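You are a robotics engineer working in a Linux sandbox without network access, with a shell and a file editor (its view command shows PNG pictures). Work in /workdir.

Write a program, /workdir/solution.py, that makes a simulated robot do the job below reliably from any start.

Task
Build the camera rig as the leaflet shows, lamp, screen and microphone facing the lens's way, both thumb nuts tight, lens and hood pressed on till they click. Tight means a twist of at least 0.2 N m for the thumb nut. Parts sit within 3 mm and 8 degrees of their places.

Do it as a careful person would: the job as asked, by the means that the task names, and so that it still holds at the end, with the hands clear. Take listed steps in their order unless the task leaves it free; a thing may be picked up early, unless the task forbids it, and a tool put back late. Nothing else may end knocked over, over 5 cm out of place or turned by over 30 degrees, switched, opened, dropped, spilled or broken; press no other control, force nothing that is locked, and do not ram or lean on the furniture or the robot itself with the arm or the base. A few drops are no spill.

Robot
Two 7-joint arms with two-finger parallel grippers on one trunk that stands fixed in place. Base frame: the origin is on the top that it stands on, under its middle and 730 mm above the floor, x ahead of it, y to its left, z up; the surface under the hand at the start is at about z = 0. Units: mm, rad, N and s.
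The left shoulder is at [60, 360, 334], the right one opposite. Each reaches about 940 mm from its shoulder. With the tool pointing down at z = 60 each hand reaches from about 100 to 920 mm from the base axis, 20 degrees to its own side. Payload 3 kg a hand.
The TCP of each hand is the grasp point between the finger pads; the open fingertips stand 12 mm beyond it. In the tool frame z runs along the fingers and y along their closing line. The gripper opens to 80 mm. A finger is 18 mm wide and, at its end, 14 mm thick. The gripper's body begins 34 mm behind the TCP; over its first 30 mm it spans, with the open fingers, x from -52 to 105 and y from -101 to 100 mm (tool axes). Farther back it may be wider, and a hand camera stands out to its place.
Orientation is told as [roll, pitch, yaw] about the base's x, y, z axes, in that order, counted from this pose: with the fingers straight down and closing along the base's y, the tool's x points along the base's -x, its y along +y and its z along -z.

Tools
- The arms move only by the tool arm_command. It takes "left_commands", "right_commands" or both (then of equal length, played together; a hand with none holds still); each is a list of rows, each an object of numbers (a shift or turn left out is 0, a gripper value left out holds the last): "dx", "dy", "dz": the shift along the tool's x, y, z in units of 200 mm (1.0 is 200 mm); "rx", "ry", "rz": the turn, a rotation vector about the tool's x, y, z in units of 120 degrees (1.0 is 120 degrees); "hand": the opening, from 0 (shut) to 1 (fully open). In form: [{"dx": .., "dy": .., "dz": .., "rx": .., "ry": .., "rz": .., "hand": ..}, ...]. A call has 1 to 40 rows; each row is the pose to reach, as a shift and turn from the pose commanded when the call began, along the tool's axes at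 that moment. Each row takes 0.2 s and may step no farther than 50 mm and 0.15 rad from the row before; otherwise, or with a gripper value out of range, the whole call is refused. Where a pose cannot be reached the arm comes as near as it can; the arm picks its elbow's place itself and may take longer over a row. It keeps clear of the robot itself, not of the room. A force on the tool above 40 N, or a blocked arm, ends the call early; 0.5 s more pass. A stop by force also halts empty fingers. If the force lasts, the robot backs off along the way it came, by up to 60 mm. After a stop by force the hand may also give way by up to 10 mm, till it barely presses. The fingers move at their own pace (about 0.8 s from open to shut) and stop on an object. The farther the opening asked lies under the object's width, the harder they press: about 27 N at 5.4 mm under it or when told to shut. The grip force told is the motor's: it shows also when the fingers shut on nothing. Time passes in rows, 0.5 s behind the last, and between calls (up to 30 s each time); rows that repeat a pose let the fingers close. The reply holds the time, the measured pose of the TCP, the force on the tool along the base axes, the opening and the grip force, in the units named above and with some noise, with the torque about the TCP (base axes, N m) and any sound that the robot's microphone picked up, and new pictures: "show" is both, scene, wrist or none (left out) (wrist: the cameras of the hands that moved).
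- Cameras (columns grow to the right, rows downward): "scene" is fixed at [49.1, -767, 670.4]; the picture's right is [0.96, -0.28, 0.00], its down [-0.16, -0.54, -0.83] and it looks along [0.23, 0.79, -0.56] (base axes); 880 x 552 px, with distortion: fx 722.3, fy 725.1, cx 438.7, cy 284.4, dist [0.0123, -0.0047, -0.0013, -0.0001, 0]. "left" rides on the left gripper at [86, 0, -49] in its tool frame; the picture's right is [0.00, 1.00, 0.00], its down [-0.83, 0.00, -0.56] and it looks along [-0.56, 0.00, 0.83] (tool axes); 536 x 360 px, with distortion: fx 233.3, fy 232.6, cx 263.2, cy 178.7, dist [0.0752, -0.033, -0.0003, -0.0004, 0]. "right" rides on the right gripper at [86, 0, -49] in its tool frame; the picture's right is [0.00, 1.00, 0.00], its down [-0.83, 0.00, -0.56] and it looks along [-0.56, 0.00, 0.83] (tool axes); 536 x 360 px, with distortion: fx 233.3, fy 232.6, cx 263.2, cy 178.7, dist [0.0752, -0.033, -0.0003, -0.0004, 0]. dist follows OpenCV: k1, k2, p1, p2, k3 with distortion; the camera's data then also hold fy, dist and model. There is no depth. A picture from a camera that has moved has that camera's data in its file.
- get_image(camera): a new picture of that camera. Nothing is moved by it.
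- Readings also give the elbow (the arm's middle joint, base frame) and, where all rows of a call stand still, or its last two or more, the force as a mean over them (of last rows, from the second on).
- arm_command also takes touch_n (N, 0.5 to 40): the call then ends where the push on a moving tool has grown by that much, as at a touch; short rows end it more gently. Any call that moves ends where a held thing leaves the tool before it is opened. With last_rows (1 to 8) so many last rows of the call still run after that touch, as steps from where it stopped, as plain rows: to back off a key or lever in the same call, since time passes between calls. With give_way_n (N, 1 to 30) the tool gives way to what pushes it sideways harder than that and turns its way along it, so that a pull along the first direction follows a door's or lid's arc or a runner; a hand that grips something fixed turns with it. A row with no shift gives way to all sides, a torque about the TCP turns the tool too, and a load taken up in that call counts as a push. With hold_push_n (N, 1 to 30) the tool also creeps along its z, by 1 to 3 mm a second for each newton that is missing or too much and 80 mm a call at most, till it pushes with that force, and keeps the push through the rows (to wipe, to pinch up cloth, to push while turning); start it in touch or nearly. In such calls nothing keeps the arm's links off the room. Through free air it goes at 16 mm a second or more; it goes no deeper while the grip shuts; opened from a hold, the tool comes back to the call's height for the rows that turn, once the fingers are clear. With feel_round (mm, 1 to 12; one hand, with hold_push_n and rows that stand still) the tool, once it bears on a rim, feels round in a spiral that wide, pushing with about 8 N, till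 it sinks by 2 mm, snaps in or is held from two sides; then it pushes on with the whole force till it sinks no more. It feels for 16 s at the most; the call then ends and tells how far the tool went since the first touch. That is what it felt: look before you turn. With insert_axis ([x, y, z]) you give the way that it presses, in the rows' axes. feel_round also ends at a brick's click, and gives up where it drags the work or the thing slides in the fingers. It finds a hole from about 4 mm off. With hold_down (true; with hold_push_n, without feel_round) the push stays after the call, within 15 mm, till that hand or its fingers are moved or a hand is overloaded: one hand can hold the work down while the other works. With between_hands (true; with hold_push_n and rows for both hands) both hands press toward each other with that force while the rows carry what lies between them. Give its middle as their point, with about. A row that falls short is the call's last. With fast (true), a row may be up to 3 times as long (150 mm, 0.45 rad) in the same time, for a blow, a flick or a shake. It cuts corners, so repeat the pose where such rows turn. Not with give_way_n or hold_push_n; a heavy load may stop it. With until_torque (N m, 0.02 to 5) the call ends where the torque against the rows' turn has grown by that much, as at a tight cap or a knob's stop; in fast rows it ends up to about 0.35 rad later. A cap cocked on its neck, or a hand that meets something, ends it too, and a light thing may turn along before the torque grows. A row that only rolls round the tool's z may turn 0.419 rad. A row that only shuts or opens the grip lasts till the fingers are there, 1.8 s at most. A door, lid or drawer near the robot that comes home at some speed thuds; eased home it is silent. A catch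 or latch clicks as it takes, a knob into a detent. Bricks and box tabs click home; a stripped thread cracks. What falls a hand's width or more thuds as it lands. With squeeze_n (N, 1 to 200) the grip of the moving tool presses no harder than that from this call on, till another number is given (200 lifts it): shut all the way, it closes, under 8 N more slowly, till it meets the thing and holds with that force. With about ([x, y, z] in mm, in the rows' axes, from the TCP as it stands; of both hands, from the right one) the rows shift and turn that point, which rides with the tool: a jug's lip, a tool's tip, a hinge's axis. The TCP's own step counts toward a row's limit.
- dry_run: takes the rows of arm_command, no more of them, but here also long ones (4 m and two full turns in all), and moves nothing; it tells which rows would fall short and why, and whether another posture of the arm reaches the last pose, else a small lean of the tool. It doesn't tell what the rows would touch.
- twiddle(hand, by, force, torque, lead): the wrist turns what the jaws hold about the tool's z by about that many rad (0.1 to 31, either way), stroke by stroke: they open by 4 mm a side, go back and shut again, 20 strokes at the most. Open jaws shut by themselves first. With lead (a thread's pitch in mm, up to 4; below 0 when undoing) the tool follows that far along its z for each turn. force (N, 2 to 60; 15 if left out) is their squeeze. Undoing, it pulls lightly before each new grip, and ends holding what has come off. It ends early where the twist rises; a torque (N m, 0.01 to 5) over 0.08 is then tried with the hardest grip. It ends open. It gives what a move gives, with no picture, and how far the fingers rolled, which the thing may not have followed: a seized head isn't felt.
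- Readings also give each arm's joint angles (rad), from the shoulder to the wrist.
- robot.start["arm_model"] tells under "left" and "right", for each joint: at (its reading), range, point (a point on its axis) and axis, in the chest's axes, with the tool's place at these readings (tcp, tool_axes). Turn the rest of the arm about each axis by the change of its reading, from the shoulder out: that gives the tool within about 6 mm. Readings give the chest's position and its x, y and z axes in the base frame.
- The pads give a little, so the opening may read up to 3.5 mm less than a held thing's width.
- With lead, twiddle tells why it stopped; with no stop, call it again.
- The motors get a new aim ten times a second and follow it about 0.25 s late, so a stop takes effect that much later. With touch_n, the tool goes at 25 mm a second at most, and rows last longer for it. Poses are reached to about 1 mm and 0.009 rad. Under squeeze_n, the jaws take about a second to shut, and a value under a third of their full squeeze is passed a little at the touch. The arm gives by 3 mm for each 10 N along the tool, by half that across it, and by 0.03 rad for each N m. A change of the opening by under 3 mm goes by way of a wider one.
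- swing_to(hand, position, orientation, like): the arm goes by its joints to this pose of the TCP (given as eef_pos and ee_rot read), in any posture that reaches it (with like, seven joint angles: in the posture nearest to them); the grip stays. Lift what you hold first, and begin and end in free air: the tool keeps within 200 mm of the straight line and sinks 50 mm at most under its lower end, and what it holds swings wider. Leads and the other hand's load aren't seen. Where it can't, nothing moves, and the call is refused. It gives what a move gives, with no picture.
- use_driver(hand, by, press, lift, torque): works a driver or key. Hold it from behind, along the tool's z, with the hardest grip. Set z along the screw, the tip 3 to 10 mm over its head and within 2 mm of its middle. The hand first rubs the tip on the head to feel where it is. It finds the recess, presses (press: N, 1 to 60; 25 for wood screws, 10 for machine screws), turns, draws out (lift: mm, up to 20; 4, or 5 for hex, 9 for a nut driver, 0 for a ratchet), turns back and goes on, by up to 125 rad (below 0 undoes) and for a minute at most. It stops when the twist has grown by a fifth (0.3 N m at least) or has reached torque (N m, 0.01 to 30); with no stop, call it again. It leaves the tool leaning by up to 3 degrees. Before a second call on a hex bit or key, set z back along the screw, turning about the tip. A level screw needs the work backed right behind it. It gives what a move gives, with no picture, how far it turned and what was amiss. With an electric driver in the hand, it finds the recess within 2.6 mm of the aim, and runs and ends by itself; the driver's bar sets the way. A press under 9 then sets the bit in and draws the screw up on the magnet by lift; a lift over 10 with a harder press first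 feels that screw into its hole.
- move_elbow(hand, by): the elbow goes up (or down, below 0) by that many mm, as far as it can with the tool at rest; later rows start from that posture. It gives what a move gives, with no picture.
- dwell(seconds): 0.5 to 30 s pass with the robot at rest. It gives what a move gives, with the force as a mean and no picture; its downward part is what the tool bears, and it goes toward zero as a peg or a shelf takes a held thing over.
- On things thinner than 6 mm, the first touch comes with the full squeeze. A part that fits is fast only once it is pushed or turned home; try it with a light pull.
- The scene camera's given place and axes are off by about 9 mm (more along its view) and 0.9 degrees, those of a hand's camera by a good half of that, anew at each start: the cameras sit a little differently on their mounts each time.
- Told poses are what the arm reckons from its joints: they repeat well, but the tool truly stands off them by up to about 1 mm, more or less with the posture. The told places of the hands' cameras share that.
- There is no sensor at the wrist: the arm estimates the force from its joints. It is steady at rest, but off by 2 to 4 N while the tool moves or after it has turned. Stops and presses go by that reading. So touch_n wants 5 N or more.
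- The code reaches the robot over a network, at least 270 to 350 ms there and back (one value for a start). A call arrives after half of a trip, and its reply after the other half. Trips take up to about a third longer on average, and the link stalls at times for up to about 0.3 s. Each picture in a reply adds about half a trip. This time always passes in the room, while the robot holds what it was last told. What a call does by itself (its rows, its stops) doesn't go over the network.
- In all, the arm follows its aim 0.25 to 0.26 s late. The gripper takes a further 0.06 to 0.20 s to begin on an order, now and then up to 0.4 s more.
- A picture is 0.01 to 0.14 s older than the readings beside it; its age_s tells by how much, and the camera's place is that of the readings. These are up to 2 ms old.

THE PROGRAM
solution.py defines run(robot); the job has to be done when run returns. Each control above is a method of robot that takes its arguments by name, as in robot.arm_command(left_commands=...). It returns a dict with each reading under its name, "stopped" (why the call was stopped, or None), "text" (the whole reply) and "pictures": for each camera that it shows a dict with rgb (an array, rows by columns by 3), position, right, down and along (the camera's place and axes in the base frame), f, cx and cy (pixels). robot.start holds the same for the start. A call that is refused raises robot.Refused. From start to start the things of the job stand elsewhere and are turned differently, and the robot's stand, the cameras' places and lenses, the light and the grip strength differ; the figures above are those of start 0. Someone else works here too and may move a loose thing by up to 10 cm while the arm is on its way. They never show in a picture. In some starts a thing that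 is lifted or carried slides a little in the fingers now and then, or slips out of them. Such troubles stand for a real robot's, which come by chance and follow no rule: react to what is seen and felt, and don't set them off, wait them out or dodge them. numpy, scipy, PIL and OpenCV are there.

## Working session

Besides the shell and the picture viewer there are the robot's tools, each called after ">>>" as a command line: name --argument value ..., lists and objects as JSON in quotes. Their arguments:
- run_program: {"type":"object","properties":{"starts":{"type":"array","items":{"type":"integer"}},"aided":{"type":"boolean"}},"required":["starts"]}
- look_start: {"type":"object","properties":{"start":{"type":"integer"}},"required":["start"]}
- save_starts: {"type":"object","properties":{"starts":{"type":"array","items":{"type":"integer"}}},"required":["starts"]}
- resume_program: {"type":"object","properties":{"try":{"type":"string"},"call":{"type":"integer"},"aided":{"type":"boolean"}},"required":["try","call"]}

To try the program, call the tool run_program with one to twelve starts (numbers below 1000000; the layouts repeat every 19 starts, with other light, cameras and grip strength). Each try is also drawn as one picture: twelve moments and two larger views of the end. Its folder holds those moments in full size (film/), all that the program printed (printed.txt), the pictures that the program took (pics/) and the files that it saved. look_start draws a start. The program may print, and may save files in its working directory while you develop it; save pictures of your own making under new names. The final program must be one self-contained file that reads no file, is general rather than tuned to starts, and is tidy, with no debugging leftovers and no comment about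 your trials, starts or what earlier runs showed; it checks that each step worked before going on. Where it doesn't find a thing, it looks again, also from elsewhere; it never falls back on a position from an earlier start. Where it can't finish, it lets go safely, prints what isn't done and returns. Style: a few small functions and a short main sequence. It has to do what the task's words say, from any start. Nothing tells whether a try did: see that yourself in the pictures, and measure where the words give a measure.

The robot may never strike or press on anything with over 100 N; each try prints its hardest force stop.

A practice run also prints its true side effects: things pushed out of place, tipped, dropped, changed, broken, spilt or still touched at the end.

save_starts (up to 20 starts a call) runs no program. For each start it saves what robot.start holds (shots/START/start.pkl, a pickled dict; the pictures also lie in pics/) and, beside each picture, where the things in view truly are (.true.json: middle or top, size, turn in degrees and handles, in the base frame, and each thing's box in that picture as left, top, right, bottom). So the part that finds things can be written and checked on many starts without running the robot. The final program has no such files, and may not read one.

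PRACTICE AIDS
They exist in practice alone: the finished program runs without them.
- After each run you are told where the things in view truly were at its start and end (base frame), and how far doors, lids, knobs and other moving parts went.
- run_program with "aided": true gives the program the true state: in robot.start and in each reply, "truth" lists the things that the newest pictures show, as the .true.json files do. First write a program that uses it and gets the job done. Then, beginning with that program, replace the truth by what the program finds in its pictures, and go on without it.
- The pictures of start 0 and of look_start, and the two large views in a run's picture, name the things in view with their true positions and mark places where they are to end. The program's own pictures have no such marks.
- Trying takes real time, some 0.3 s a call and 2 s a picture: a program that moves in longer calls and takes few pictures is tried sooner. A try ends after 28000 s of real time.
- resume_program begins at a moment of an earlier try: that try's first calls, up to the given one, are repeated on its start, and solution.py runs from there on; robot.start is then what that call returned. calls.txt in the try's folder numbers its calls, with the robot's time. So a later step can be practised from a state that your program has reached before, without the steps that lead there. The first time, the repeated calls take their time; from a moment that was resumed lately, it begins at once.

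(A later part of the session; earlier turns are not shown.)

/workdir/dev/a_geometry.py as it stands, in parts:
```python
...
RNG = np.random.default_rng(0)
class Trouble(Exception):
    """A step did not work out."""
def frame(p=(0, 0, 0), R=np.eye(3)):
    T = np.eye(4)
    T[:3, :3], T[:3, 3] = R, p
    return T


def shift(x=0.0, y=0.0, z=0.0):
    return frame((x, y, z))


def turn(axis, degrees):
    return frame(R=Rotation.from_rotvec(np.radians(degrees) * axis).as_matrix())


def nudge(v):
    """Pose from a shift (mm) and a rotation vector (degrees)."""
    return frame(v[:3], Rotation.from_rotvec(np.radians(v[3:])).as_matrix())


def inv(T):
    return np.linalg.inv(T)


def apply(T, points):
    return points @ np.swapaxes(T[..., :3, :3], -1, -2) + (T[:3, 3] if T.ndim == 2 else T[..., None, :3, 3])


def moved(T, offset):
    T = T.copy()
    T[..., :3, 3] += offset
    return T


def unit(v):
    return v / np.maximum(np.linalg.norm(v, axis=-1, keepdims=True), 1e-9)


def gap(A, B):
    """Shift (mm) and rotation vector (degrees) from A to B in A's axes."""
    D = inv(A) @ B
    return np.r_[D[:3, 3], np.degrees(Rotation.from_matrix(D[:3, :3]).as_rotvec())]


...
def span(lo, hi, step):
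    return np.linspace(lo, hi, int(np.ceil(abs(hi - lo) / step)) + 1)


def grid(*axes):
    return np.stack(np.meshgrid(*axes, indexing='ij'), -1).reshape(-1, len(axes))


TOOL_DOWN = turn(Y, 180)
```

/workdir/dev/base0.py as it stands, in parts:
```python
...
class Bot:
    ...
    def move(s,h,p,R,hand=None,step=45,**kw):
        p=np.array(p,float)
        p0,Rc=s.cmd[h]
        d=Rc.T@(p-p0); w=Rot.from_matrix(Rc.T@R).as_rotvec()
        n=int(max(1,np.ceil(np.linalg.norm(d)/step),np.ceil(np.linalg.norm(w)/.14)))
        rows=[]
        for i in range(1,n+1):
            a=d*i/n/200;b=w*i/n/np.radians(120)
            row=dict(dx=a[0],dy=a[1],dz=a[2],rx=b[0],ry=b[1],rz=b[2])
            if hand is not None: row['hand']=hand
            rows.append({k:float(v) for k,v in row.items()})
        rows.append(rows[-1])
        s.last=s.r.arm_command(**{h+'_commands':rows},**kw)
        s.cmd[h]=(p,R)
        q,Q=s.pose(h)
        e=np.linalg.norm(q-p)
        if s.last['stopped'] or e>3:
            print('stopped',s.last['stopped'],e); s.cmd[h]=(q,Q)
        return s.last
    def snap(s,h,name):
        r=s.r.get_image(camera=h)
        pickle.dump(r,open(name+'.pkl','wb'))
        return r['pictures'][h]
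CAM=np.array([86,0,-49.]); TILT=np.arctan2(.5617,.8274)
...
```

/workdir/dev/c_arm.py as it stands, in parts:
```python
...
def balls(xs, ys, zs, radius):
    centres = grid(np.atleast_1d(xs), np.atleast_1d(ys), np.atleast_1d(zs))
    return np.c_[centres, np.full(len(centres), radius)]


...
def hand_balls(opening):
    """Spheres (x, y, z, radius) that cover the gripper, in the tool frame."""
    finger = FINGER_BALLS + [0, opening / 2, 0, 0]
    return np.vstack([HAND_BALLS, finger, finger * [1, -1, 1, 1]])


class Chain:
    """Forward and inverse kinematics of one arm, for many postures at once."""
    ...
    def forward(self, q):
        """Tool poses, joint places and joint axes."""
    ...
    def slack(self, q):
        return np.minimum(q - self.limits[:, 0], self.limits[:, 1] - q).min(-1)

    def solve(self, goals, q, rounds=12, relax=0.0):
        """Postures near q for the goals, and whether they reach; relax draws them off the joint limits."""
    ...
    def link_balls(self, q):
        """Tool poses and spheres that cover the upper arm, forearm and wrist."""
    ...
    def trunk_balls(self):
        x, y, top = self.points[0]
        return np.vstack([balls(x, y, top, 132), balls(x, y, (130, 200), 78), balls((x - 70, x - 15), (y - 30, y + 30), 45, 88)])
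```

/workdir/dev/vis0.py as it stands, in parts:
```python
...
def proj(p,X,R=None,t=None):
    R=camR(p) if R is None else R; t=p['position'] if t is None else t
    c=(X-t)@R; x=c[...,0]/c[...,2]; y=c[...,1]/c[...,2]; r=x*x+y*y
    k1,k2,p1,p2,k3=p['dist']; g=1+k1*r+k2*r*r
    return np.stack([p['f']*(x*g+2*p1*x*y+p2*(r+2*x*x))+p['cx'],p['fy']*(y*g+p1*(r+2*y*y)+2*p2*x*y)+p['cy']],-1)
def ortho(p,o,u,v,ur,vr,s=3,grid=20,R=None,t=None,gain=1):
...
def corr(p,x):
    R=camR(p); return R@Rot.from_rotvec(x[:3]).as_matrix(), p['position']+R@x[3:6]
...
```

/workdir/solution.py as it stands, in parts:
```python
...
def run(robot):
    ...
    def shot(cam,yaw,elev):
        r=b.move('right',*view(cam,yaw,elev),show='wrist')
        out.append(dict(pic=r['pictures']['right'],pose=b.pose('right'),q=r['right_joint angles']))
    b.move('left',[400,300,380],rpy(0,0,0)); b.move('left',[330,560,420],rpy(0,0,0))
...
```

```bash
cd /workdir; cat > dev/d_motion.py <<'EOF'
from c_arm import *
# ---------------------------------------------------------------- obstacles and moving

CAMERA_MOUNT = frame((86, 0, -49), Rotation.from_matrix(np.array([[0, 1, 0], [-0.8274, 0, -0.5617], [-0.5617, 0, 0.8274]]).T).as_matrix())
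FAR = 30.0


class Obstacles:
    """Surface points of things, flat bounds (normal, offset) and spheres of the robot."""

    def __init__(self, points, bounds, spheres):
        self.tree, self.bounds, self.spheres = cKDTree(points, leafsize=32, balanced_tree=False), bounds, spheres

    def room(self, centres, radii):
        """Least gap (FAR at most) between each set of spheres and the things and bounds."""
        gaps = (centres @ self.bounds[:, :3].T - self.bounds[:, 3]).min(-1) - radii
        for pick in (radii < 10, (radii >= 10) & (radii < 40), radii >= 40):
            if pick.any():
                found = self.tree.query(centres[:, pick], distance_upper_bound=radii[pick].max() + FAR)[0]
                gaps[:, pick] = np.minimum(gaps[:, pick], found - radii[pick])
        return np.minimum(gaps.min(1), FAR)

    def hand_room(self, poses, shape):
        return self.room(apply(poses, shape[:, :3]), shape[:, 3])

    def arm_room(self, chain, q, shape):
        """Least gap of hand and links; links and other robot parts get 15 mm of extra berth."""
        T, links = chain.link_balls(q)
        hand = apply(T, shape[:, :3])
        gaps = np.minimum(self.room(hand, shape[:, 3]), self.room(links[..., :3], links[0, :, 3]) - 15)
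        coarse = np.concatenate([links[:, 3:], np.c_[hand, np.tile(shape[:, 3:], (len(q), 1, 1))][:, ::5]], 1)
        for own, others in ((coarse, self.spheres), (coarse[:, 6:], chain.trunk_balls())):
            apart = np.linalg.norm(own[:, :, None, :3] - others[:, :3], axis=-1) - own[:, :, None, 3] - others[:, 3]
            gaps = np.minimum(gaps, apart.min((1, 2)) - 15)
        return gaps


def between(A, B, step, degrees):
    """Poses along the straight way from A (left out) to B."""
    v = gap(A, B)
    n = int(np.ceil(max(np.linalg.norm(v[:3]) / step, np.linalg.norm(v[3:]) / degrees, 1e-6)))
    return [A @ nudge(v * i / n) for i in range(1, n + 1)]


def find_path(chain, start, goal, clear):
    """Postures that lead from start to goal by straight joint moves, all passing clear(); None if there are none."""
    def free(a, b):
        steps = span(0, 1, 0.03 / max(np.abs(b - a).max(), 0.03))
        return all(clear(a + s[:, None] * (b - a)).all() for s in (steps[::4], steps))

    def raised(q, rise):
        up, ok = chain.solve(moved(chain.forward(q[None])[0], rise), q[None])
        return up[0] if ok[0] and free(q, up[0]) else None

    if free(start, goal):
        return [goal]
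    trees = [[[start]], [[goal]]]
    for rise in ((0, 0, 60), (0, 0, 140), (-70, 0, 110), (0, 0, 240), (-120, 0, 200)):
        for near, far in (trees, trees[::-1]):
            up = raised(near[0][0], rise)
            if up is not None:
                near.append([near[0][0], up])
    ways = sorted((a + b[::-1] for a in trees[0] for b in trees[1]), key=lambda w: np.abs(np.diff(w, axis=0)).max(1).sum() + 0.5 * len(w))
    for way in ways:
        joint = 1 if len(way) == 4 or (len(way) == 3 and any(way[1] is a[-1] for a in trees[0])) else 0
        if free(way[joint], way[joint + 1]):
            return way[1:]
    for _ in range(60):
        a, b = (tree[RNG.integers(len(tree))] for tree in trees)
        via = np.clip((a[-1] + b[-1]) / 2 + RNG.normal(0, 0.4, 7) - [0, 0.3, 0, 0, 0, 0, 0], *(chain.limits + [0.1, -0.1]).T)
        if clear(via[None])[0] and free(a[-1], via) and free(via, b[-1]):
            return (a + [via] + b[::-1])[1:]
    return None


class Arm:
    """One arm with its gripper and camera."""

    def __init__(self, robot, side):
        self.robot, self.side, self.chain = robot, side, Chain(robot.start, side)
        self.mount = CAMERA_MOUNT
        self.load = np.zeros((0, 4))
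        self.read(robot.start)
        self.aim = self.pose

    def read(self, reply):
        self.reply = reply
        value = lambda name: np.array(reply[f'{self.side}_{name}'], float)
        self.pose = frame(value('eef_pos'), Rotation.from_euler('xyz', value('ee_rot')).as_matrix()) @ TOOL_DOWN
        self.q, self.force, self.torque = value('joint angles'), value('force'), value('wrist_torque')
        self.opening = float(value('opening'))
        return reply

    def shape(self):
        return np.vstack([hand_balls(self.opening), self.load])

    def spheres(self):
        """Coarse cover of the whole arm, for the other one to avoid."""
        T, links = self.chain.link_balls(self.q[None])
        hand = np.vstack([balls(0, span(-70, 70, 35), -70, 52), balls(0, (-30, 30), -10, 40), balls((-40, 55, 92), 0, -65, 30),
                          balls(0, 0, -135, 70), self.load[::10] + [0, 0, 0, 10]])
        return np.vstack([self.chain.trunk_balls(), links[0], np.c_[apply(T[0], hand[:, :3]), hand[:, 3]]])

    def follow(self, poses, opening=None, **options):
        """Plays the poses as rows of one call."""
        rows = []
        for T in poses:
            v = gap(self.aim, T) / [200, 200, 200, 120, 120, 120]
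            rows.append(dict(zip(('dx', 'dy', 'dz', 'rx', 'ry', 'rz'), v.tolist())))
            if opening is not None:
                rows[-1]['hand'] = float(np.clip(opening / 80, 0, 1))
        reply = self.read(self.robot.arm_command(**{self.side + '_commands': rows}, **options))
        self.aim = self.pose if reply['stopped'] else poses[-1]
        return reply

    def move(self, goal, step=30, **options):
        poses = between(self.aim, goal, step, 7)
        for i in range(0, len(poses), 36):
            reply = self.follow(poses[i:i + 36], **options)
            if reply['stopped']:
                break
        return reply

    def swing(self, q):
        T = self.chain.forward(q[None])[0][0]
        angles = Rotation.from_matrix((T @ TOOL_DOWN)[:3, :3]).as_euler('xyz')
        reply = self.read(self.robot.swing_to(hand=self.side, position=T[:3, 3].tolist(), orientation=angles.tolist(), like=q.tolist()))
        self.aim = self.pose if reply['stopped'] else T
        return reply

    def postures(self, goals, obstacles, shape, margin):
        """For each goal the best clear posture and its cost (infinite where there is none)."""
        seeds = np.concatenate([self.chain.seeds(goals), np.tile(self.q, (len(goals), 1, 1))], 1)
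        q, ok = self.chain.solve(np.repeat(goals, seeds.shape[1], 0), seeds.reshape(-1, 7), 18, 0.5)
        ok &= self.chain.slack(q) > 0.1
        if ok.any():
            ok[ok] = obstacles.arm_room(self.chain, q[ok], shape) > margin
        cost = 0.25 * np.abs(q - self.q).max(1) + 3 * np.maximum(0, 0.5 - self.chain.slack(q)) + 0.3 * np.abs(q[:, 2])
        cost = np.where(ok, cost + np.maximum(0, 0.9 - q[:, 3]), np.inf).reshape(len(goals), -1)
        best = cost.argmin(1)
        return q.reshape(len(goals), -1, 7)[np.arange(len(goals)), best], cost.min(1)

    def travel(self, q, obstacles):
        """Goes to a posture on a clear way; False if there is none."""
        shape = self.shape()
        ends = np.array([self.q, q])
        tight = obstacles.arm_room(self.chain, ends, shape) - 1.5

        def clear(qs):
            apart = np.abs(qs[:, None] - ends).max(2)
            return obstacles.arm_room(self.chain, qs, shape) > np.minimum(14, (tight + 40 * apart).min(1))

        path = find_path(self.chain, self.q, q, clear)
        for waypoint in path or ():
            if self.swing(waypoint)['stopped']:
                raise Trouble(f'the {self.side} arm was stopped on its way')
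        return path is not None
EOF
cat > dev/tour.py <<'EOF'
from d_motion import *
import json,pickle,time
def boxpts(c,size,yaw,step=4):
    P=grid(*[span(-s/2,s/2,step) for s in size]); P=P[(np.abs(np.abs(P)-np.array(size)/2)<1e-6).any(1)]
    return apply(shift(*c)@turn(Z,yaw),P)
def world9():
    P=[]
    for t in json.load(open('/workdir/shots/9/pics/000_scene.true.json'))['things']:
        s=list(t['size'])
        if t['name']=='video camera': s=[110,53,78]
        if t['name'] in('amber filter','memory card'): s=[60,30,s[2]+10] if s[0]>20 else [30,40,42]
        P.append(boxpts(t['centre'],s,t['yaw']))
    for c,s in EXTRA.values(): P.append(boxpts(c,s,0))
    P.append(boxpts([340,-680,55],[220,520,110],0,8))
    P.append(boxpts([0,0,400],[140,100,800],0,10))
    g=grid(span(0,300,6),span(-260,160,6))
    P.append(np.c_[535+.5*g[:,0],g[:,1],.866*g[:,0]])
    P.append(np.c_[515+.5*g[:,0],g[:,1]-630,.866*g[:,0]])
    return np.vstack(P)
EXTRA={'hood':([510,345,12],[56,56,24]),'lens':([160,135,26],[52,52,54]),'lamp':([125,-135,26],[64,64,54])}
BOUNDS=np.array([[0,0,1,0],[-1,0,0,-730],[0,-1,0,-620.]])
def lookpose(target,az,el,d,up=0):
    """tool pose whose camera sees target from direction (az, el) at distance d, 'up' degrees off its axis"""
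    a=np.radians(az);e=np.radians(el)
    c=np.array(target)-d*np.array([np.cos(a)*np.cos(e),np.sin(a)*np.cos(e),-np.sin(e)])
    return shift(*c)@turn(Z,az)@turn(Y,el-up-55.83)@TOOL_DOWN@shift(-86,0,49)
def tour(arm,other,pts,jobs,out):
    ob=Obstacles(pts,BOUNDS,other.spheres())
    for name,target,views in jobs:
        for az,el,d0 in views:
            c=[(d,up,da,de) for d in range(d0,d0+130,15) for up in(10,22,0) for da in(0,15,-15) for de in (0,12)]
            G=np.array([lookpose(target,az+da,el+de,d,up) for d,up,da,de in c])
            pen=np.array([d/15+abs(up-10)/20+abs(da)/15+de/8 for d,up,da,de in c])
            idx=np.flatnonzero(ob.hand_room(G,arm.shape())>16); idx=idx[np.argsort(pen[idx])][:25]
            if not len(idx): continue
            q,cost=arm.postures(G[idx],ob,arm.shape(),14)
            if not np.isfinite(cost).any(): continue
            k=np.argmin(cost+pen[idx])
            try:
                if not arm.travel(q[k],ob): print('nopath',name,az,el); continue
            except arm.robot.Refused as e: print('refused',e); continue
            dq=np.abs(arm.q-q[k]).max()
            if dq>.15: print('posture off',dq)
            r=arm.read(arm.robot.dwell(seconds=.5))
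            pic=arm.robot.get_image(camera=arm.side)['pictures'][arm.side]
            out.append(dict(name=name,pic=pic,pose=arm.pose,q=arm.q,view=(az,el)+c[idx[k]]))
        pickle.dump(out,open('views_%s.pkl'%arm.side,'wb'))
EOF
python3 -c "
import sys,glob; sys.path.insert(0,'dev')
from vis0 import *
V=pickle.load(open('runs/005_start9/views.pkl','rb'))
x=np.load('dev/cal9r.npy')
o=[]
for k,ur,vr in((2,(-250,250),(0,300)),(4,(100,600),(330,630))):
    p=V[k]['pic'];R,t=corr(p,x)
    o.append(ortho(p,np.array([0,0,10.]),np.array([0,1.,0]),np.array([1.,0,0]),ur,vr,1.2,50,R,t))
Image.fromarray(np.hstack(o)).save('v/a.png')
"
```

```text
(no output)
```

View /workdir/v/a.png

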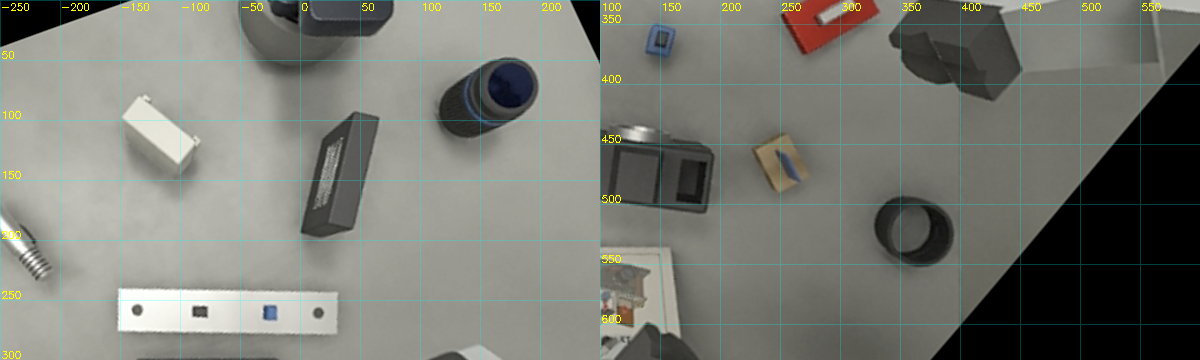

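```bash
cd /workdir; sed -i "s/^EXTRA=.*/EXTRA={'hood':([520,355,12],[56,56,24]),'lens':([88,145,26],[52,52,54]),'lamp':([125,-118,26],[64,64,54])}/" dev/tour.py
cat > solution.py <<'EOF'
import sys; sys.path.insert(0,'/workdir/dev')
from tour import *
def run(robot):
    L,R=Arm(robot,'left'),Arm(robot,'right'); pts=world9(); out=[]; t0=time.time()
    def park(a,b,p):
        ob=Obstacles(pts,BOUNDS,b.spheres())
        q,c=a.postures(np.array([shift(*p)@TOOL_DOWN]),ob,a.shape(),14); print(c,a.travel(q[0],ob))
    park(L,R,(330,470,480))
    ring=lambda a0,el,d,n=4:[(a0+360/n*i,el,d) for i in range(n)]
    jobs=[('base',(399,-77,30),ring(0,50,200)+ring(45,35,200)+[(0,90,230)]),
     ('boss',(399,-57,12),[(-90,55,130),(90,60,130)]),('tray',(450,-110,12),[(90,70,130),(0,70,130)]),('post',(340,-115,125),[(0,35,120),(90,35,120),(0,85,120),(-60,45,120)]),
     ('rod',(475,-57,110),[(-30,25,120),(90,25,120)]),
     ('bar',(259,-60,8),[(0,45,150),(0,88,150),(90,40,160),(-135,45,150)]),
     ('camera',(461,130,45),[(-8,20,150),(30,35,150),(-50,35,150),(82,30,150),(-8,88,150),(82,88,150),(172,55,160),(120,50,160)]),
     ('mount',(364,151,17),[(-14,35,120),(76,35,120),(30,45,120),(30,88,120)]),
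     ('card',(465,252,15),[(28,35,120),(118,35,120),(70,45,120),(28,88,120)]),
     ('plate',(340,294,10),[(30,35,130),(120,35,130),(75,45,130),(30,88,130)]),
     ('lens',(88,145,25),[(90,25,130),(135,35,130),(110,55,130),(110,88,130)]),
     ('monitor',(154,22,30),[(77,25,140),(-103,30,140),(120,40,140),(167,35,140),(77,88,140)]),
     ('lamp',(125,-118,26),[(45,25,130),(135,30,130),(225,30,130),(-45,30,130),(90,45,130),(0,45,130),(135,88,130),(45,88,130)]),
     ('mic',(201,-232,18),[(130,25,130),(-50,25,130),(40,30,130),(220,30,130),(90,45,130),(130,88,130)]),
     ('bank',(251,-395,20),[(100,35,140),(150,45,140),(100,88,140)]),
     ('wind',(334,-212,20),[(0,25,120),(45,45,120),(0,88,120)]),
     ('nut',(475,-193,7),[(90,40,120),(45,55,120),(0,88,120)]),
     ('grip',(387,-370,55),[(0,25,140),(-90,40,140),(0,88,140)]),
     ('filter',(579,-329,30),[(-26,25,130),(20,35,130),(64,50,130),(-26,88,130)]),
     ('hood',(520,355,12),[(45,35,130),(60,55,130),(50,88,130)]),
     ('battery',(673,190,20),[(30,60,170),(0,88,170)])]
    tour(R,L,pts,jobs,out); print(len(out),time.time()-t0)
EOF
```

```text
(no output)
```

>>> run_program --starts '[9]'

```text
start 9: the program ran to its end; ended at 396 s after 207 calls; force stops 0; side effects: none; picture: runs/006_start9/film.png
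truly, at the start (base frame, mm): rig baseplate middle [399.0, -77.0, 69.0], turned -180.0 degrees; release plate middle [340.0, 294.0, 11.0], turned 120.0 degrees; video camera middle [461.0, 130.0, 39.0], turned -98.0 degrees; camera battery middle [673.0, 190.0, 21.0], turned -89.0 degrees; memory card middle [465.0, 252.0, 21.0], turned -62.0 degrees; side grip middle [387.0, -370.0, 45.0], turned -106.0 degrees; side grip middle [381.0, -279.0, 45.0], turned 115.0 degrees; bridge bar middle [259.0, -60.0, 10.0], turned 89.0 degrees; amber filter middle [579.0, -329.0, 34.0], turned -116.0 degrees; shock mount middle [364.0, 151.0, 17.0], turned -104.0 degrees; microphone middle [201.0, -232.0, 18.0], turned 130.0 degrees; windscreen middle [334.0, -212.0, 20.0], turned 77.0 degrees; monitor middle [154.0, 22.0, 31.0], turned -13.0 degrees; power bank middle [251.0, -395.0, 20.0], turned 12.0 degrees; thumb nut middle [398.0, -203.0, 7.0], turned 36.0 degrees; thumb nut middle [475.0, -193.0, 7.0], turned 108.0 degrees
truly, at the end (base frame, mm): rig baseplate middle [399.0, -77.0, 69.0], turned -180.0 degrees; release plate middle [340.0, 294.0, 11.0], turned 120.0 degrees; video camera middle [461.0, 130.0, 39.0], turned -98.0 degrees; camera battery middle [673.0, 190.0, 21.0], turned -89.0 degrees; memory card middle [465.0, 252.0, 21.0], turned -62.0 degrees; side grip middle [387.0, -370.0, 45.0], turned -106.0 degrees; side grip middle [381.0, -279.0, 45.0], turned 115.0 degrees; bridge bar middle [259.0, -60.0, 10.0], turned 89.0 degrees; amber filter middle [579.0, -329.0, 34.0], turned -116.0 degrees; shock mount middle [364.0, 151.0, 17.0], turned -104.0 degrees; microphone middle [201.0, -232.0, 18.0], turned 130.0 degrees; windscreen middle [334.0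, -212.0, 20.0], turned 77.0 degrees; monitor middle [154.0, 22.0, 31.0], turned -13.0 degrees; power bank middle [251.0, -395.0, 20.0], turned 12.0 degrees; thumb nut middle [398.0, -203.0, 7.0], turned 36.0 degrees; thumb nut middle [475.0, -193.0, 7.0], turned 108.0 degrees
[0.20640152] True
posture off 0.32414665191525255
posture off 0.15844800197575154
59 376.37537598609924
```

```bash
cd /workdir; cat > dev/crop.py <<'EOF'
from vis0 import *
def crop(p,R,t,target,half,n=300,gam=.6):
    """virtual upright pinhole looking at target"""
    target=np.array(target,float); a=target-t; d=np.linalg.norm(a); a/=d
    r=np.cross(a,[0,0,1.]) if abs(a[2])<.97 else -R[:,0]-a*(-R[:,0]@a)
    r/=np.linalg.norm(r); dn=np.cross(a,r)
    U,V=np.meshgrid(np.linspace(-half,half,n),np.linspace(-half,half,n))
    uv=proj(p,target+U[...,None]*r+V[...,None]*dn,R,t).astype(np.float32)
    im=cv2.remap(p['rgb'],uv[...,0],uv[...,1],cv2.INTER_CUBIC)
    return (255*(im/255.)**gam).astype(np.uint8)
def sheet(ims,cols,name='v/a.png'):
    while len(ims)%cols: ims.append(ims[0]*0)
    Image.fromarray(np.vstack([np.hstack(ims[i:i+cols]) for i in range(0,len(ims),cols)])).save(name)
TG=dict(base=((399,-77,50),125),boss=((399,-57,12),35),tray=((450,-110,12),55),post=((340,-115,125),30),rod=((475,-57,110),30),bar=((259,-60,8),100),camera=((461,130,42),70),mount=((364,151,17),28),card=((465,252,15),32),plate=((340,294,10),45),lens=((88,145,25),45),monitor=((154,22,30),58),lamp=((125,-118,26),48),mic=((201,-232,18),48),bank=((251,-395,20),45),wind=((334,-212,20),32),nut=((475,-193,7),22),grip=((387,-370,50),60),filter=((579,-329,30),48),hood=((520,355,12),38),battery=((673,190,20),35))
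EOF
python3 -c "
import sys; sys.path.insert(0,'dev')
from crop import *
V=pickle.load(open('runs/006_start9/views_right.pkl','rb'))
x=np.load('dev/cal9r.npy'); ims=[]
for i,v in enumerate(V):
    R,t=corr(v['pic'],x); im=crop(v['pic'],R,t,*TG[v['name']]); cv2.putText(im,f\"{i} {v['name']} {v['view'][:3]}\",(2,12),0,.42,(255,255,0),1); ims.append(im)
sheet(ims[:20],5,'v/a.png');sheet(ims[20:40],5,'v/b.png');sheet(ims[40:],5,'v/c.png')
"
```

```text
(no output)
```

View /workdir/v/a.png

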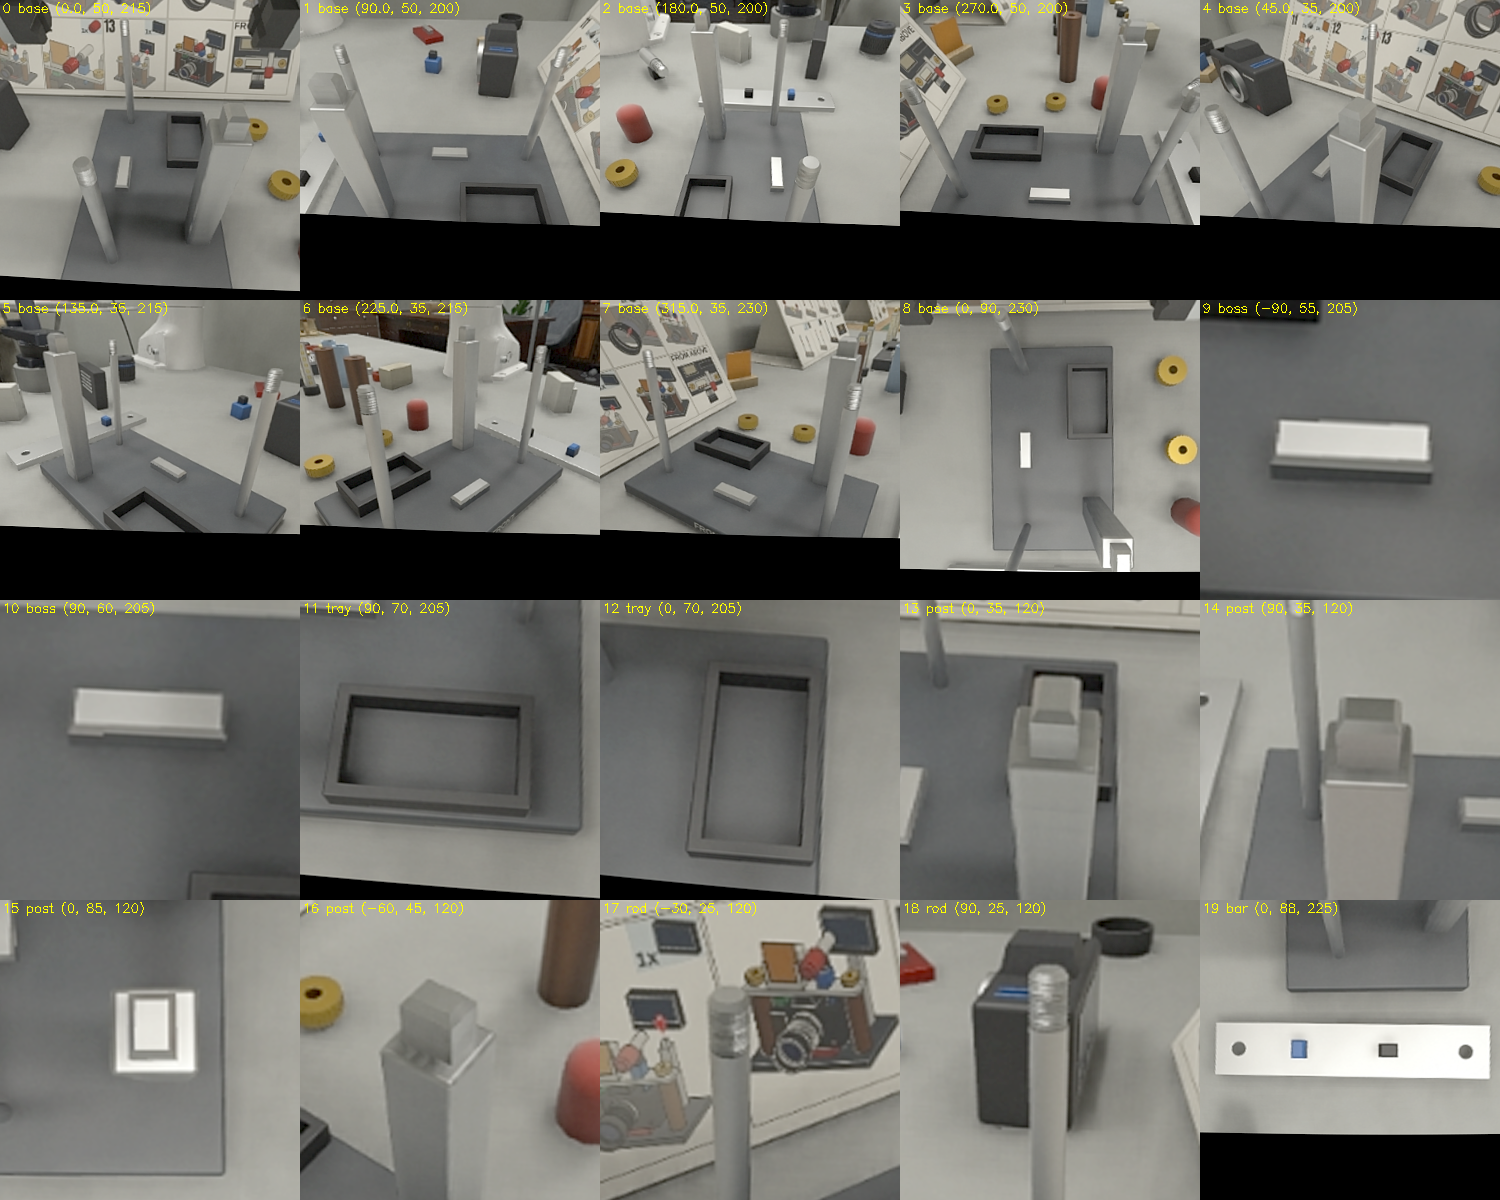

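View /workdir/v/b.png

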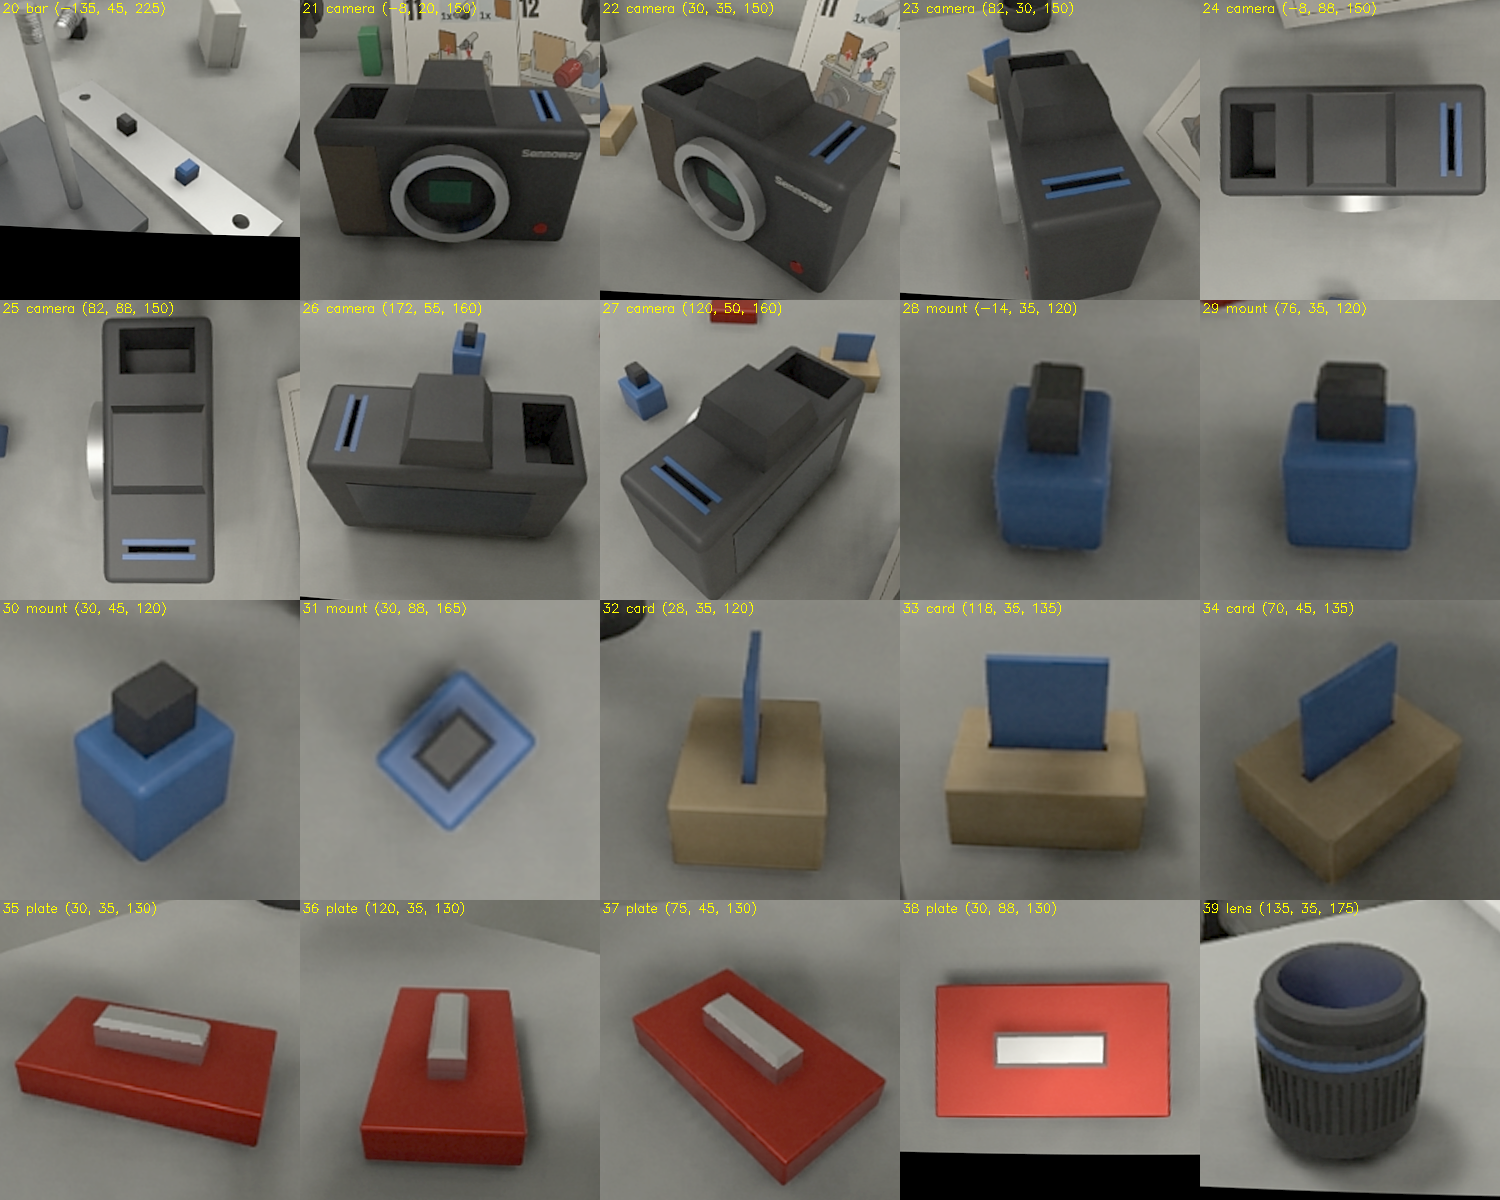

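View /workdir/v/c.png

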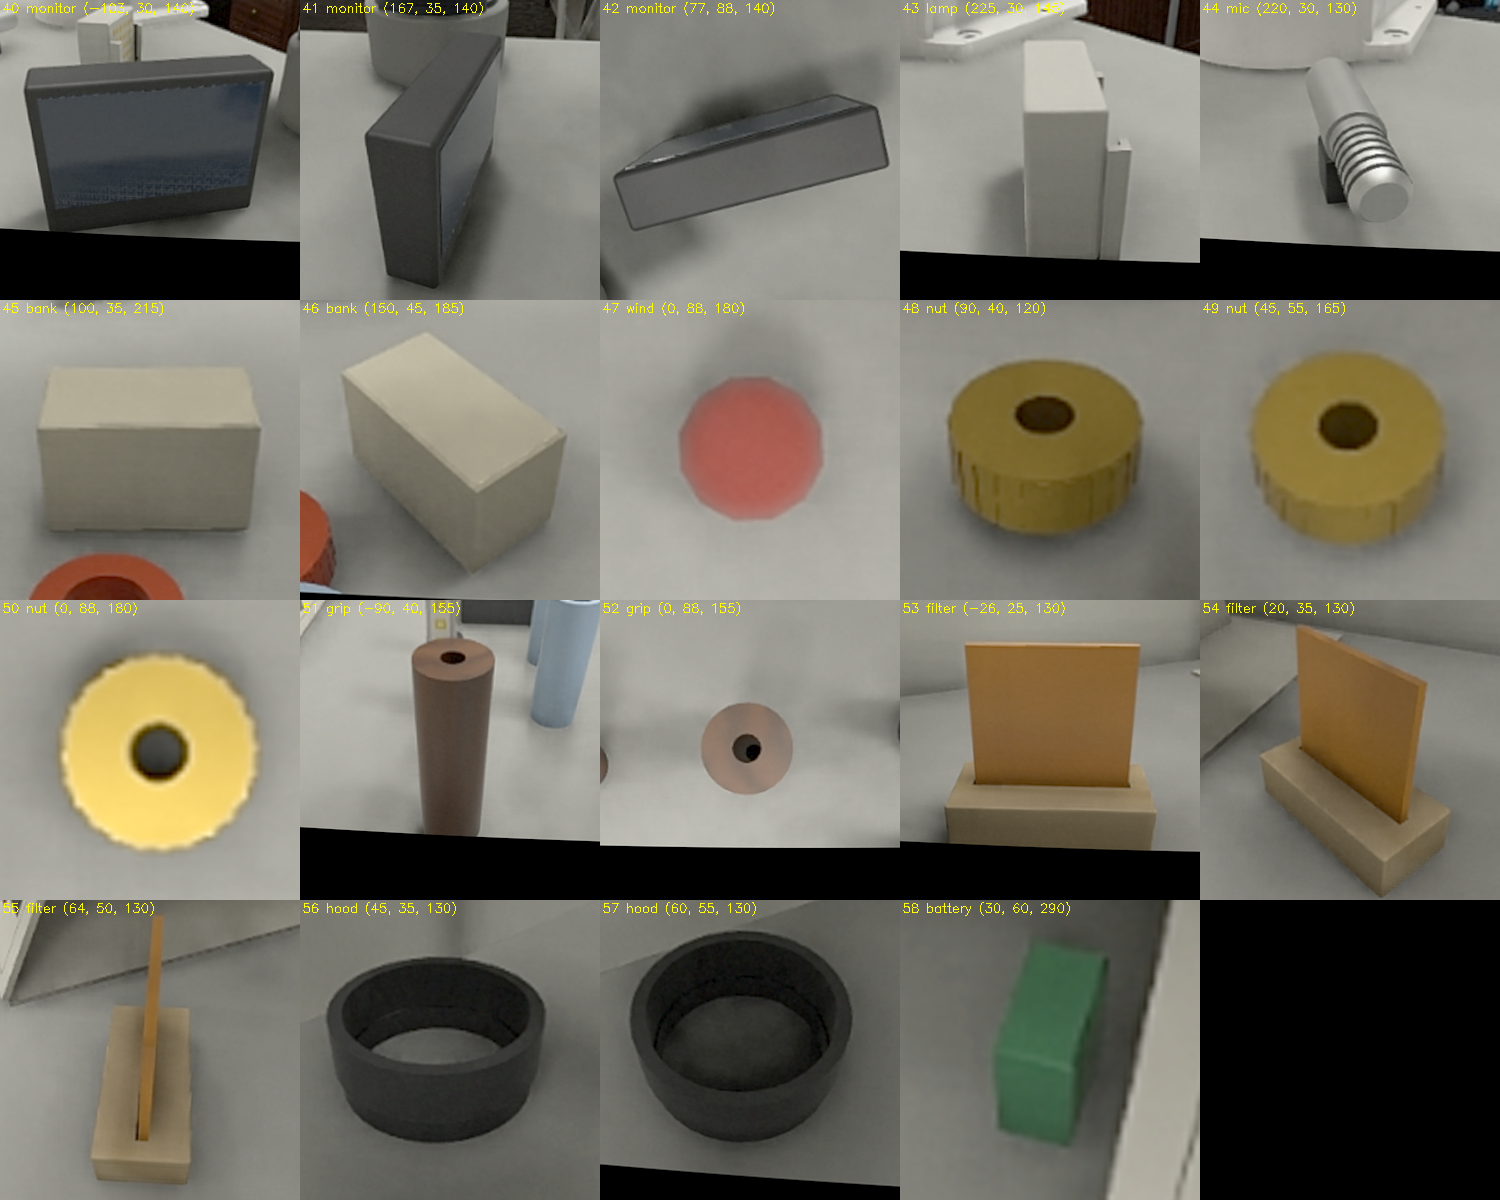

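```bash
cd /workdir; cat > dev/b_shapes.py <<'EOF'
from a_geometry import *
# ---------------------------------------------------------------- shapes made of blocks and cylinders

# Colours as seen beside the grey table, which counts as (1, 1, 1).
PALETTE = dict(table=(1, 1, 1), black=(.3, .3, .31), hole=(.15, .15, .15), slate=(.48, .5, .55), steel=(1.15, 1.15, 1.17),
               white=(1.35, 1.33, 1.25), beige=(1.25, 1.17, .95), wood=(1.05, .8, .48), gold=(1.05, .78, .15),
               amber=(1.2, .62, .13), red=(1.0, .17, .12), brown=(.65, .35, .25), green=(.15, .6, .28),
               blue=(.2, .48, .95), navy=(.2, .25, .4), leds=(1.2, 1.08, .7), open=(.6, .6, .6))
COLOURS = np.array(list(PALETTE.values()), np.float32)
UNSURE = [list(PALETTE).index(name) for name in ('steel', 'open')]
EDGE_STEP = 2.0


class Solid:
    """A block (narrower at the top by taper) or an upright cylinder, with softened edges."""

    def __init__(self, place, half, colour, soft, taper=0.0, is_round=False):
        self.place, self.half, self.soft, self.taper, self.is_round = place, np.array(half, float), soft, taper, is_round
        self.colour = list(PALETTE).index(colour)
        slope = taper / (2 * half[2])
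        self.normals = unit(np.array([X + slope * Z, -X + slope * Z, Y + slope * Z, -Y + slope * Z, Z, -Z]))
        self.depths = (self.normals * (np.array([X, -X, Y, -Y, Z, -Z]) * self.corner(np.array([1, 1, 0])) + [0, 0, 1] * np.array([[0]] * 4 + [[1], [-1]]) * half[2])).sum(1)

    def corner(self, signs):
        """Points given by shares (-1 to 1) of the half sizes."""
        return signs * (self.half - self.taper * (signs[..., 2:] + 1) / 2 * [1, 1, 0])

    def ring(self, radius, step):
        angle = np.linspace(0, 2 * np.pi, max(12, int(2 * np.pi * radius / step)), endpoint=False)
        return np.c_[np.cos(angle), np.sin(angle), 0 * angle]

    def edges(self):
        """Rows of: centre of the softened edge, tangent, the two face normals, radius, side (of a cylinder's outline)."""
        rows = []

        def add(points, tangent, a, b, radius, side=0):
            one = np.ones((len(points), 1))
            core = points - (not side) * radius * (a + b) / (1 + (one * a * b).sum(1, keepdims=True))
            R = self.place[:3, :3].T
            rows.append(np.c_[apply(self.place, core), one * tangent @ R, one * a @ R, one * b @ R, one * radius, one * side])

        def shares(length):
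            count = int(max(length - 2 * self.soft - 1, 0) / EDGE_STEP + 0.5)
            return ((np.arange(count) + 0.5) / max(count, 1) * 2 - 1)[:, None] * (1 - (2 * self.soft + 1) / length)

        if self.is_round:
            out = self.ring(self.half[0], EDGE_STEP)
            for sign in (1, -1):
                add(out * self.half[0] + sign * self.half[2] * Z, np.cross(Z, out), out, sign * Z, self.soft)
                add(shares(2 * self.half[2]) * self.half[2] * Z, Z, X, Y, self.half[0], sign)
        else:
            faces = np.array([X, -X, Y, -Y, Z, -Z])
            for i, j in itertools.combinations(range(6), 2):
                along = np.abs(np.cross(faces[i], faces[j]))
                if along.any():
                    points = self.corner(faces[i] + faces[j] + shares(2 * self.half @ along) * along)
                    add(points, unit(np.cross(self.normals[i], self.normals[j])), self.normals[i], self.normals[j], self.soft)
        return np.vstack(rows)

    def skin(self, step):
        """Rows of: surface point, normal, colour."""
        if self.is_round:
            radius, _, height = self.half
            out = self.ring(radius, step)
            sheets = [(out * radius + z * Z, out) for z in span(-height, height, step)]
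            sheets += [(self.ring(r, step) * r + sign * height * Z, sign * Z) for r in span(0.5, radius - 0.5, step) for sign in (1, -1)]
        else:
            sheets = [(self.corner(grid(*[span(-1, 1, step / self.half[k]) if k != i // 2 else [1 - 2 * (i % 2)] for k in range(3)])), normal)
                      for i, normal in enumerate(self.normals)]
        return np.vstack([np.c_[apply(self.place, p), np.broadcast_to(n, p.shape) @ self.place[:3, :3].T, np.full(len(p), self.colour)]
                          for p, n in sheets])

    def depth(self, points):
        """About how far the points are outside (below 0: inside)."""
        p = apply(inv(self.place), points)
        flat = (p @ self.normals.T - self.depths).max(-1)
        return np.maximum(flat, np.hypot(p[..., 0], p[..., 1]) - self.half[0]) if self.is_round else flat


def block(x, y, z, colour, soft=0.3, taper=0.0):
    """A block from its extents, each (low, high) or a half width."""
    lo, hi = np.array([(-e, e) if np.isscalar(e) else e for e in (x, y, z)], float).T
    return Solid(shift(*(lo + hi) / 2), (hi - lo) / 2, colour, soft, taper)


def cylinder(radius, z, colour, soft=0.2, at=np.eye(4)):
    return Solid(at @ shift(z=sum(z) / 2), (radius, radius, (z[1] - z[0]) / 2), colour, soft, is_round=True)


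class Shape:
    """A rigid thing: its solids, their edges and points on its surface."""

    def __init__(self, *solids, step=3.0):
        self.solids = solids
        self.edges = np.vstack([s.edges() for s in solids])
        self.local = np.array([inv(s.place) for s in solids])
        self.normals, self.depths = np.array([s.normals for s in solids]), np.array([s.depths for s in solids])
        self.radii = np.array([s.half[0] if s.is_round else 1e4 for s in solids])
        self.colours = np.array([s.colour for s in solids])
        skin = np.vstack([s.skin(step) for s in solids])
        self.skin = skin[self.depth(skin[:, :3] + 0.05 * skin[:, 3:6]) > 0]
        self.points = self.skin[:, :3]
        self.centre = (self.points.min(0) + self.points.max(0)) / 2
        self.radius = np.linalg.norm(self.points - self.centre, axis=1).max()

    def depth(self, points):
        return np.min([s.depth(points) for s in self.solids], 0)

    def cast(self, origin, rays):
        """Where rays (origin + t * ray) first meet the shape: t (or infinity), the colour and the normal."""
        o = self.local[:, :3, :3] @ origin + self.local[:, :3, 3]
        d = rays @ self.local[:, :3, :3].transpose(0, 2, 1)
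        rate = self.normals @ d.transpose(0, 2, 1) + 1e-12
        t = (self.depths - (self.normals @ o[..., None])[..., 0])[..., None] / rate
        entries = np.where(rate < 0, t, -np.inf)
        a, b = d[..., 0] ** 2 + d[..., 1] ** 2 + 1e-12, d[..., 0] * o[:, None, 0] + d[..., 1] * o[:, None, 1]
        square = b * b - a * (o[:, 0] ** 2 + o[:, 1] ** 2 - self.radii ** 2)[:, None]
        root = np.sqrt(np.abs(square))
        wall = (-b - root) / a
        enter, leave = np.maximum(entries.max(1), wall), np.minimum(np.where(rate > 0, t, np.inf).min(1), (root - b) / a)
        enter[(square < 0) | (enter > leave) | (enter < 0)] = np.inf
        k, n = enter.argmin(0), np.arange(len(rays))
        normal = np.where((enter[k, n] == wall[k, n])[:, None], unit((o[k] + wall[k, n, None] * d[k, n]) * [1, 1, 0]),
                          self.normals[k, entries[k, :, n].argmax(1)])
        return enter[k, n], self.colours[k], (normal[:, None] @ self.local[k, :3, :3])[:, 0]
EOF
cat > /tmp/o.py <<'EOF'
import sys; sys.path.insert(0,'/workdir/dev')
from crop import *
from a_geometry import *
V=pickle.load(open('/workdir/runs/006_start9/views_right.pkl','rb')); x=np.load('/workdir/dev/cal9r.npy')
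def O(k,T,o,u,v,ur,vr,s,g=10):
    p=V[k]['pic'];R,t=corr(p,x); return ortho(p,apply(T,np.array(o,float)),T[:3,:3]@u,T[:3,:3]@v,ur,vr,s,g,R,t,1.2)
def paste(items,W=1600,name='/workdir/v/a.png'):
    x=y=h=0; out=np.zeros((3000,W,3),np.uint8)
    for im in items:
        if x+im.shape[1]>W: x=0;y+=h+4;h=0
        out[y:y+im.shape[0],x:x+im.shape[1]]=im; x+=im.shape[1]+4; h=max(h,im.shape[0])
    Image.fromarray(out[:y+h]).save(name)
if __name__=='__main__':
    B=shift(399,-77)@turn(Z,180); C=shift(461,130)@turn(Z,-98); BR=shift(259,-60)@turn(Z,89)
    paste([O(8,B,(0,0,10),X,Y,(-105,105),(-65,65),3),O(3,B,(0,-20,0),X,-Z,(-105,105),(-140,0),3),O(19,BR,(0,0,10),X,Y,(-100,100),(-25,25),3),
      O(24,C,(0,0,64),X,Y,(-60,60),(-32,32),4),O(21,C,(0,-26.5,0),X,-Z,(-60,60),(-85,5),4)],1600)
EOF
python3 /tmp/o.py
```

```text
(no output)
```

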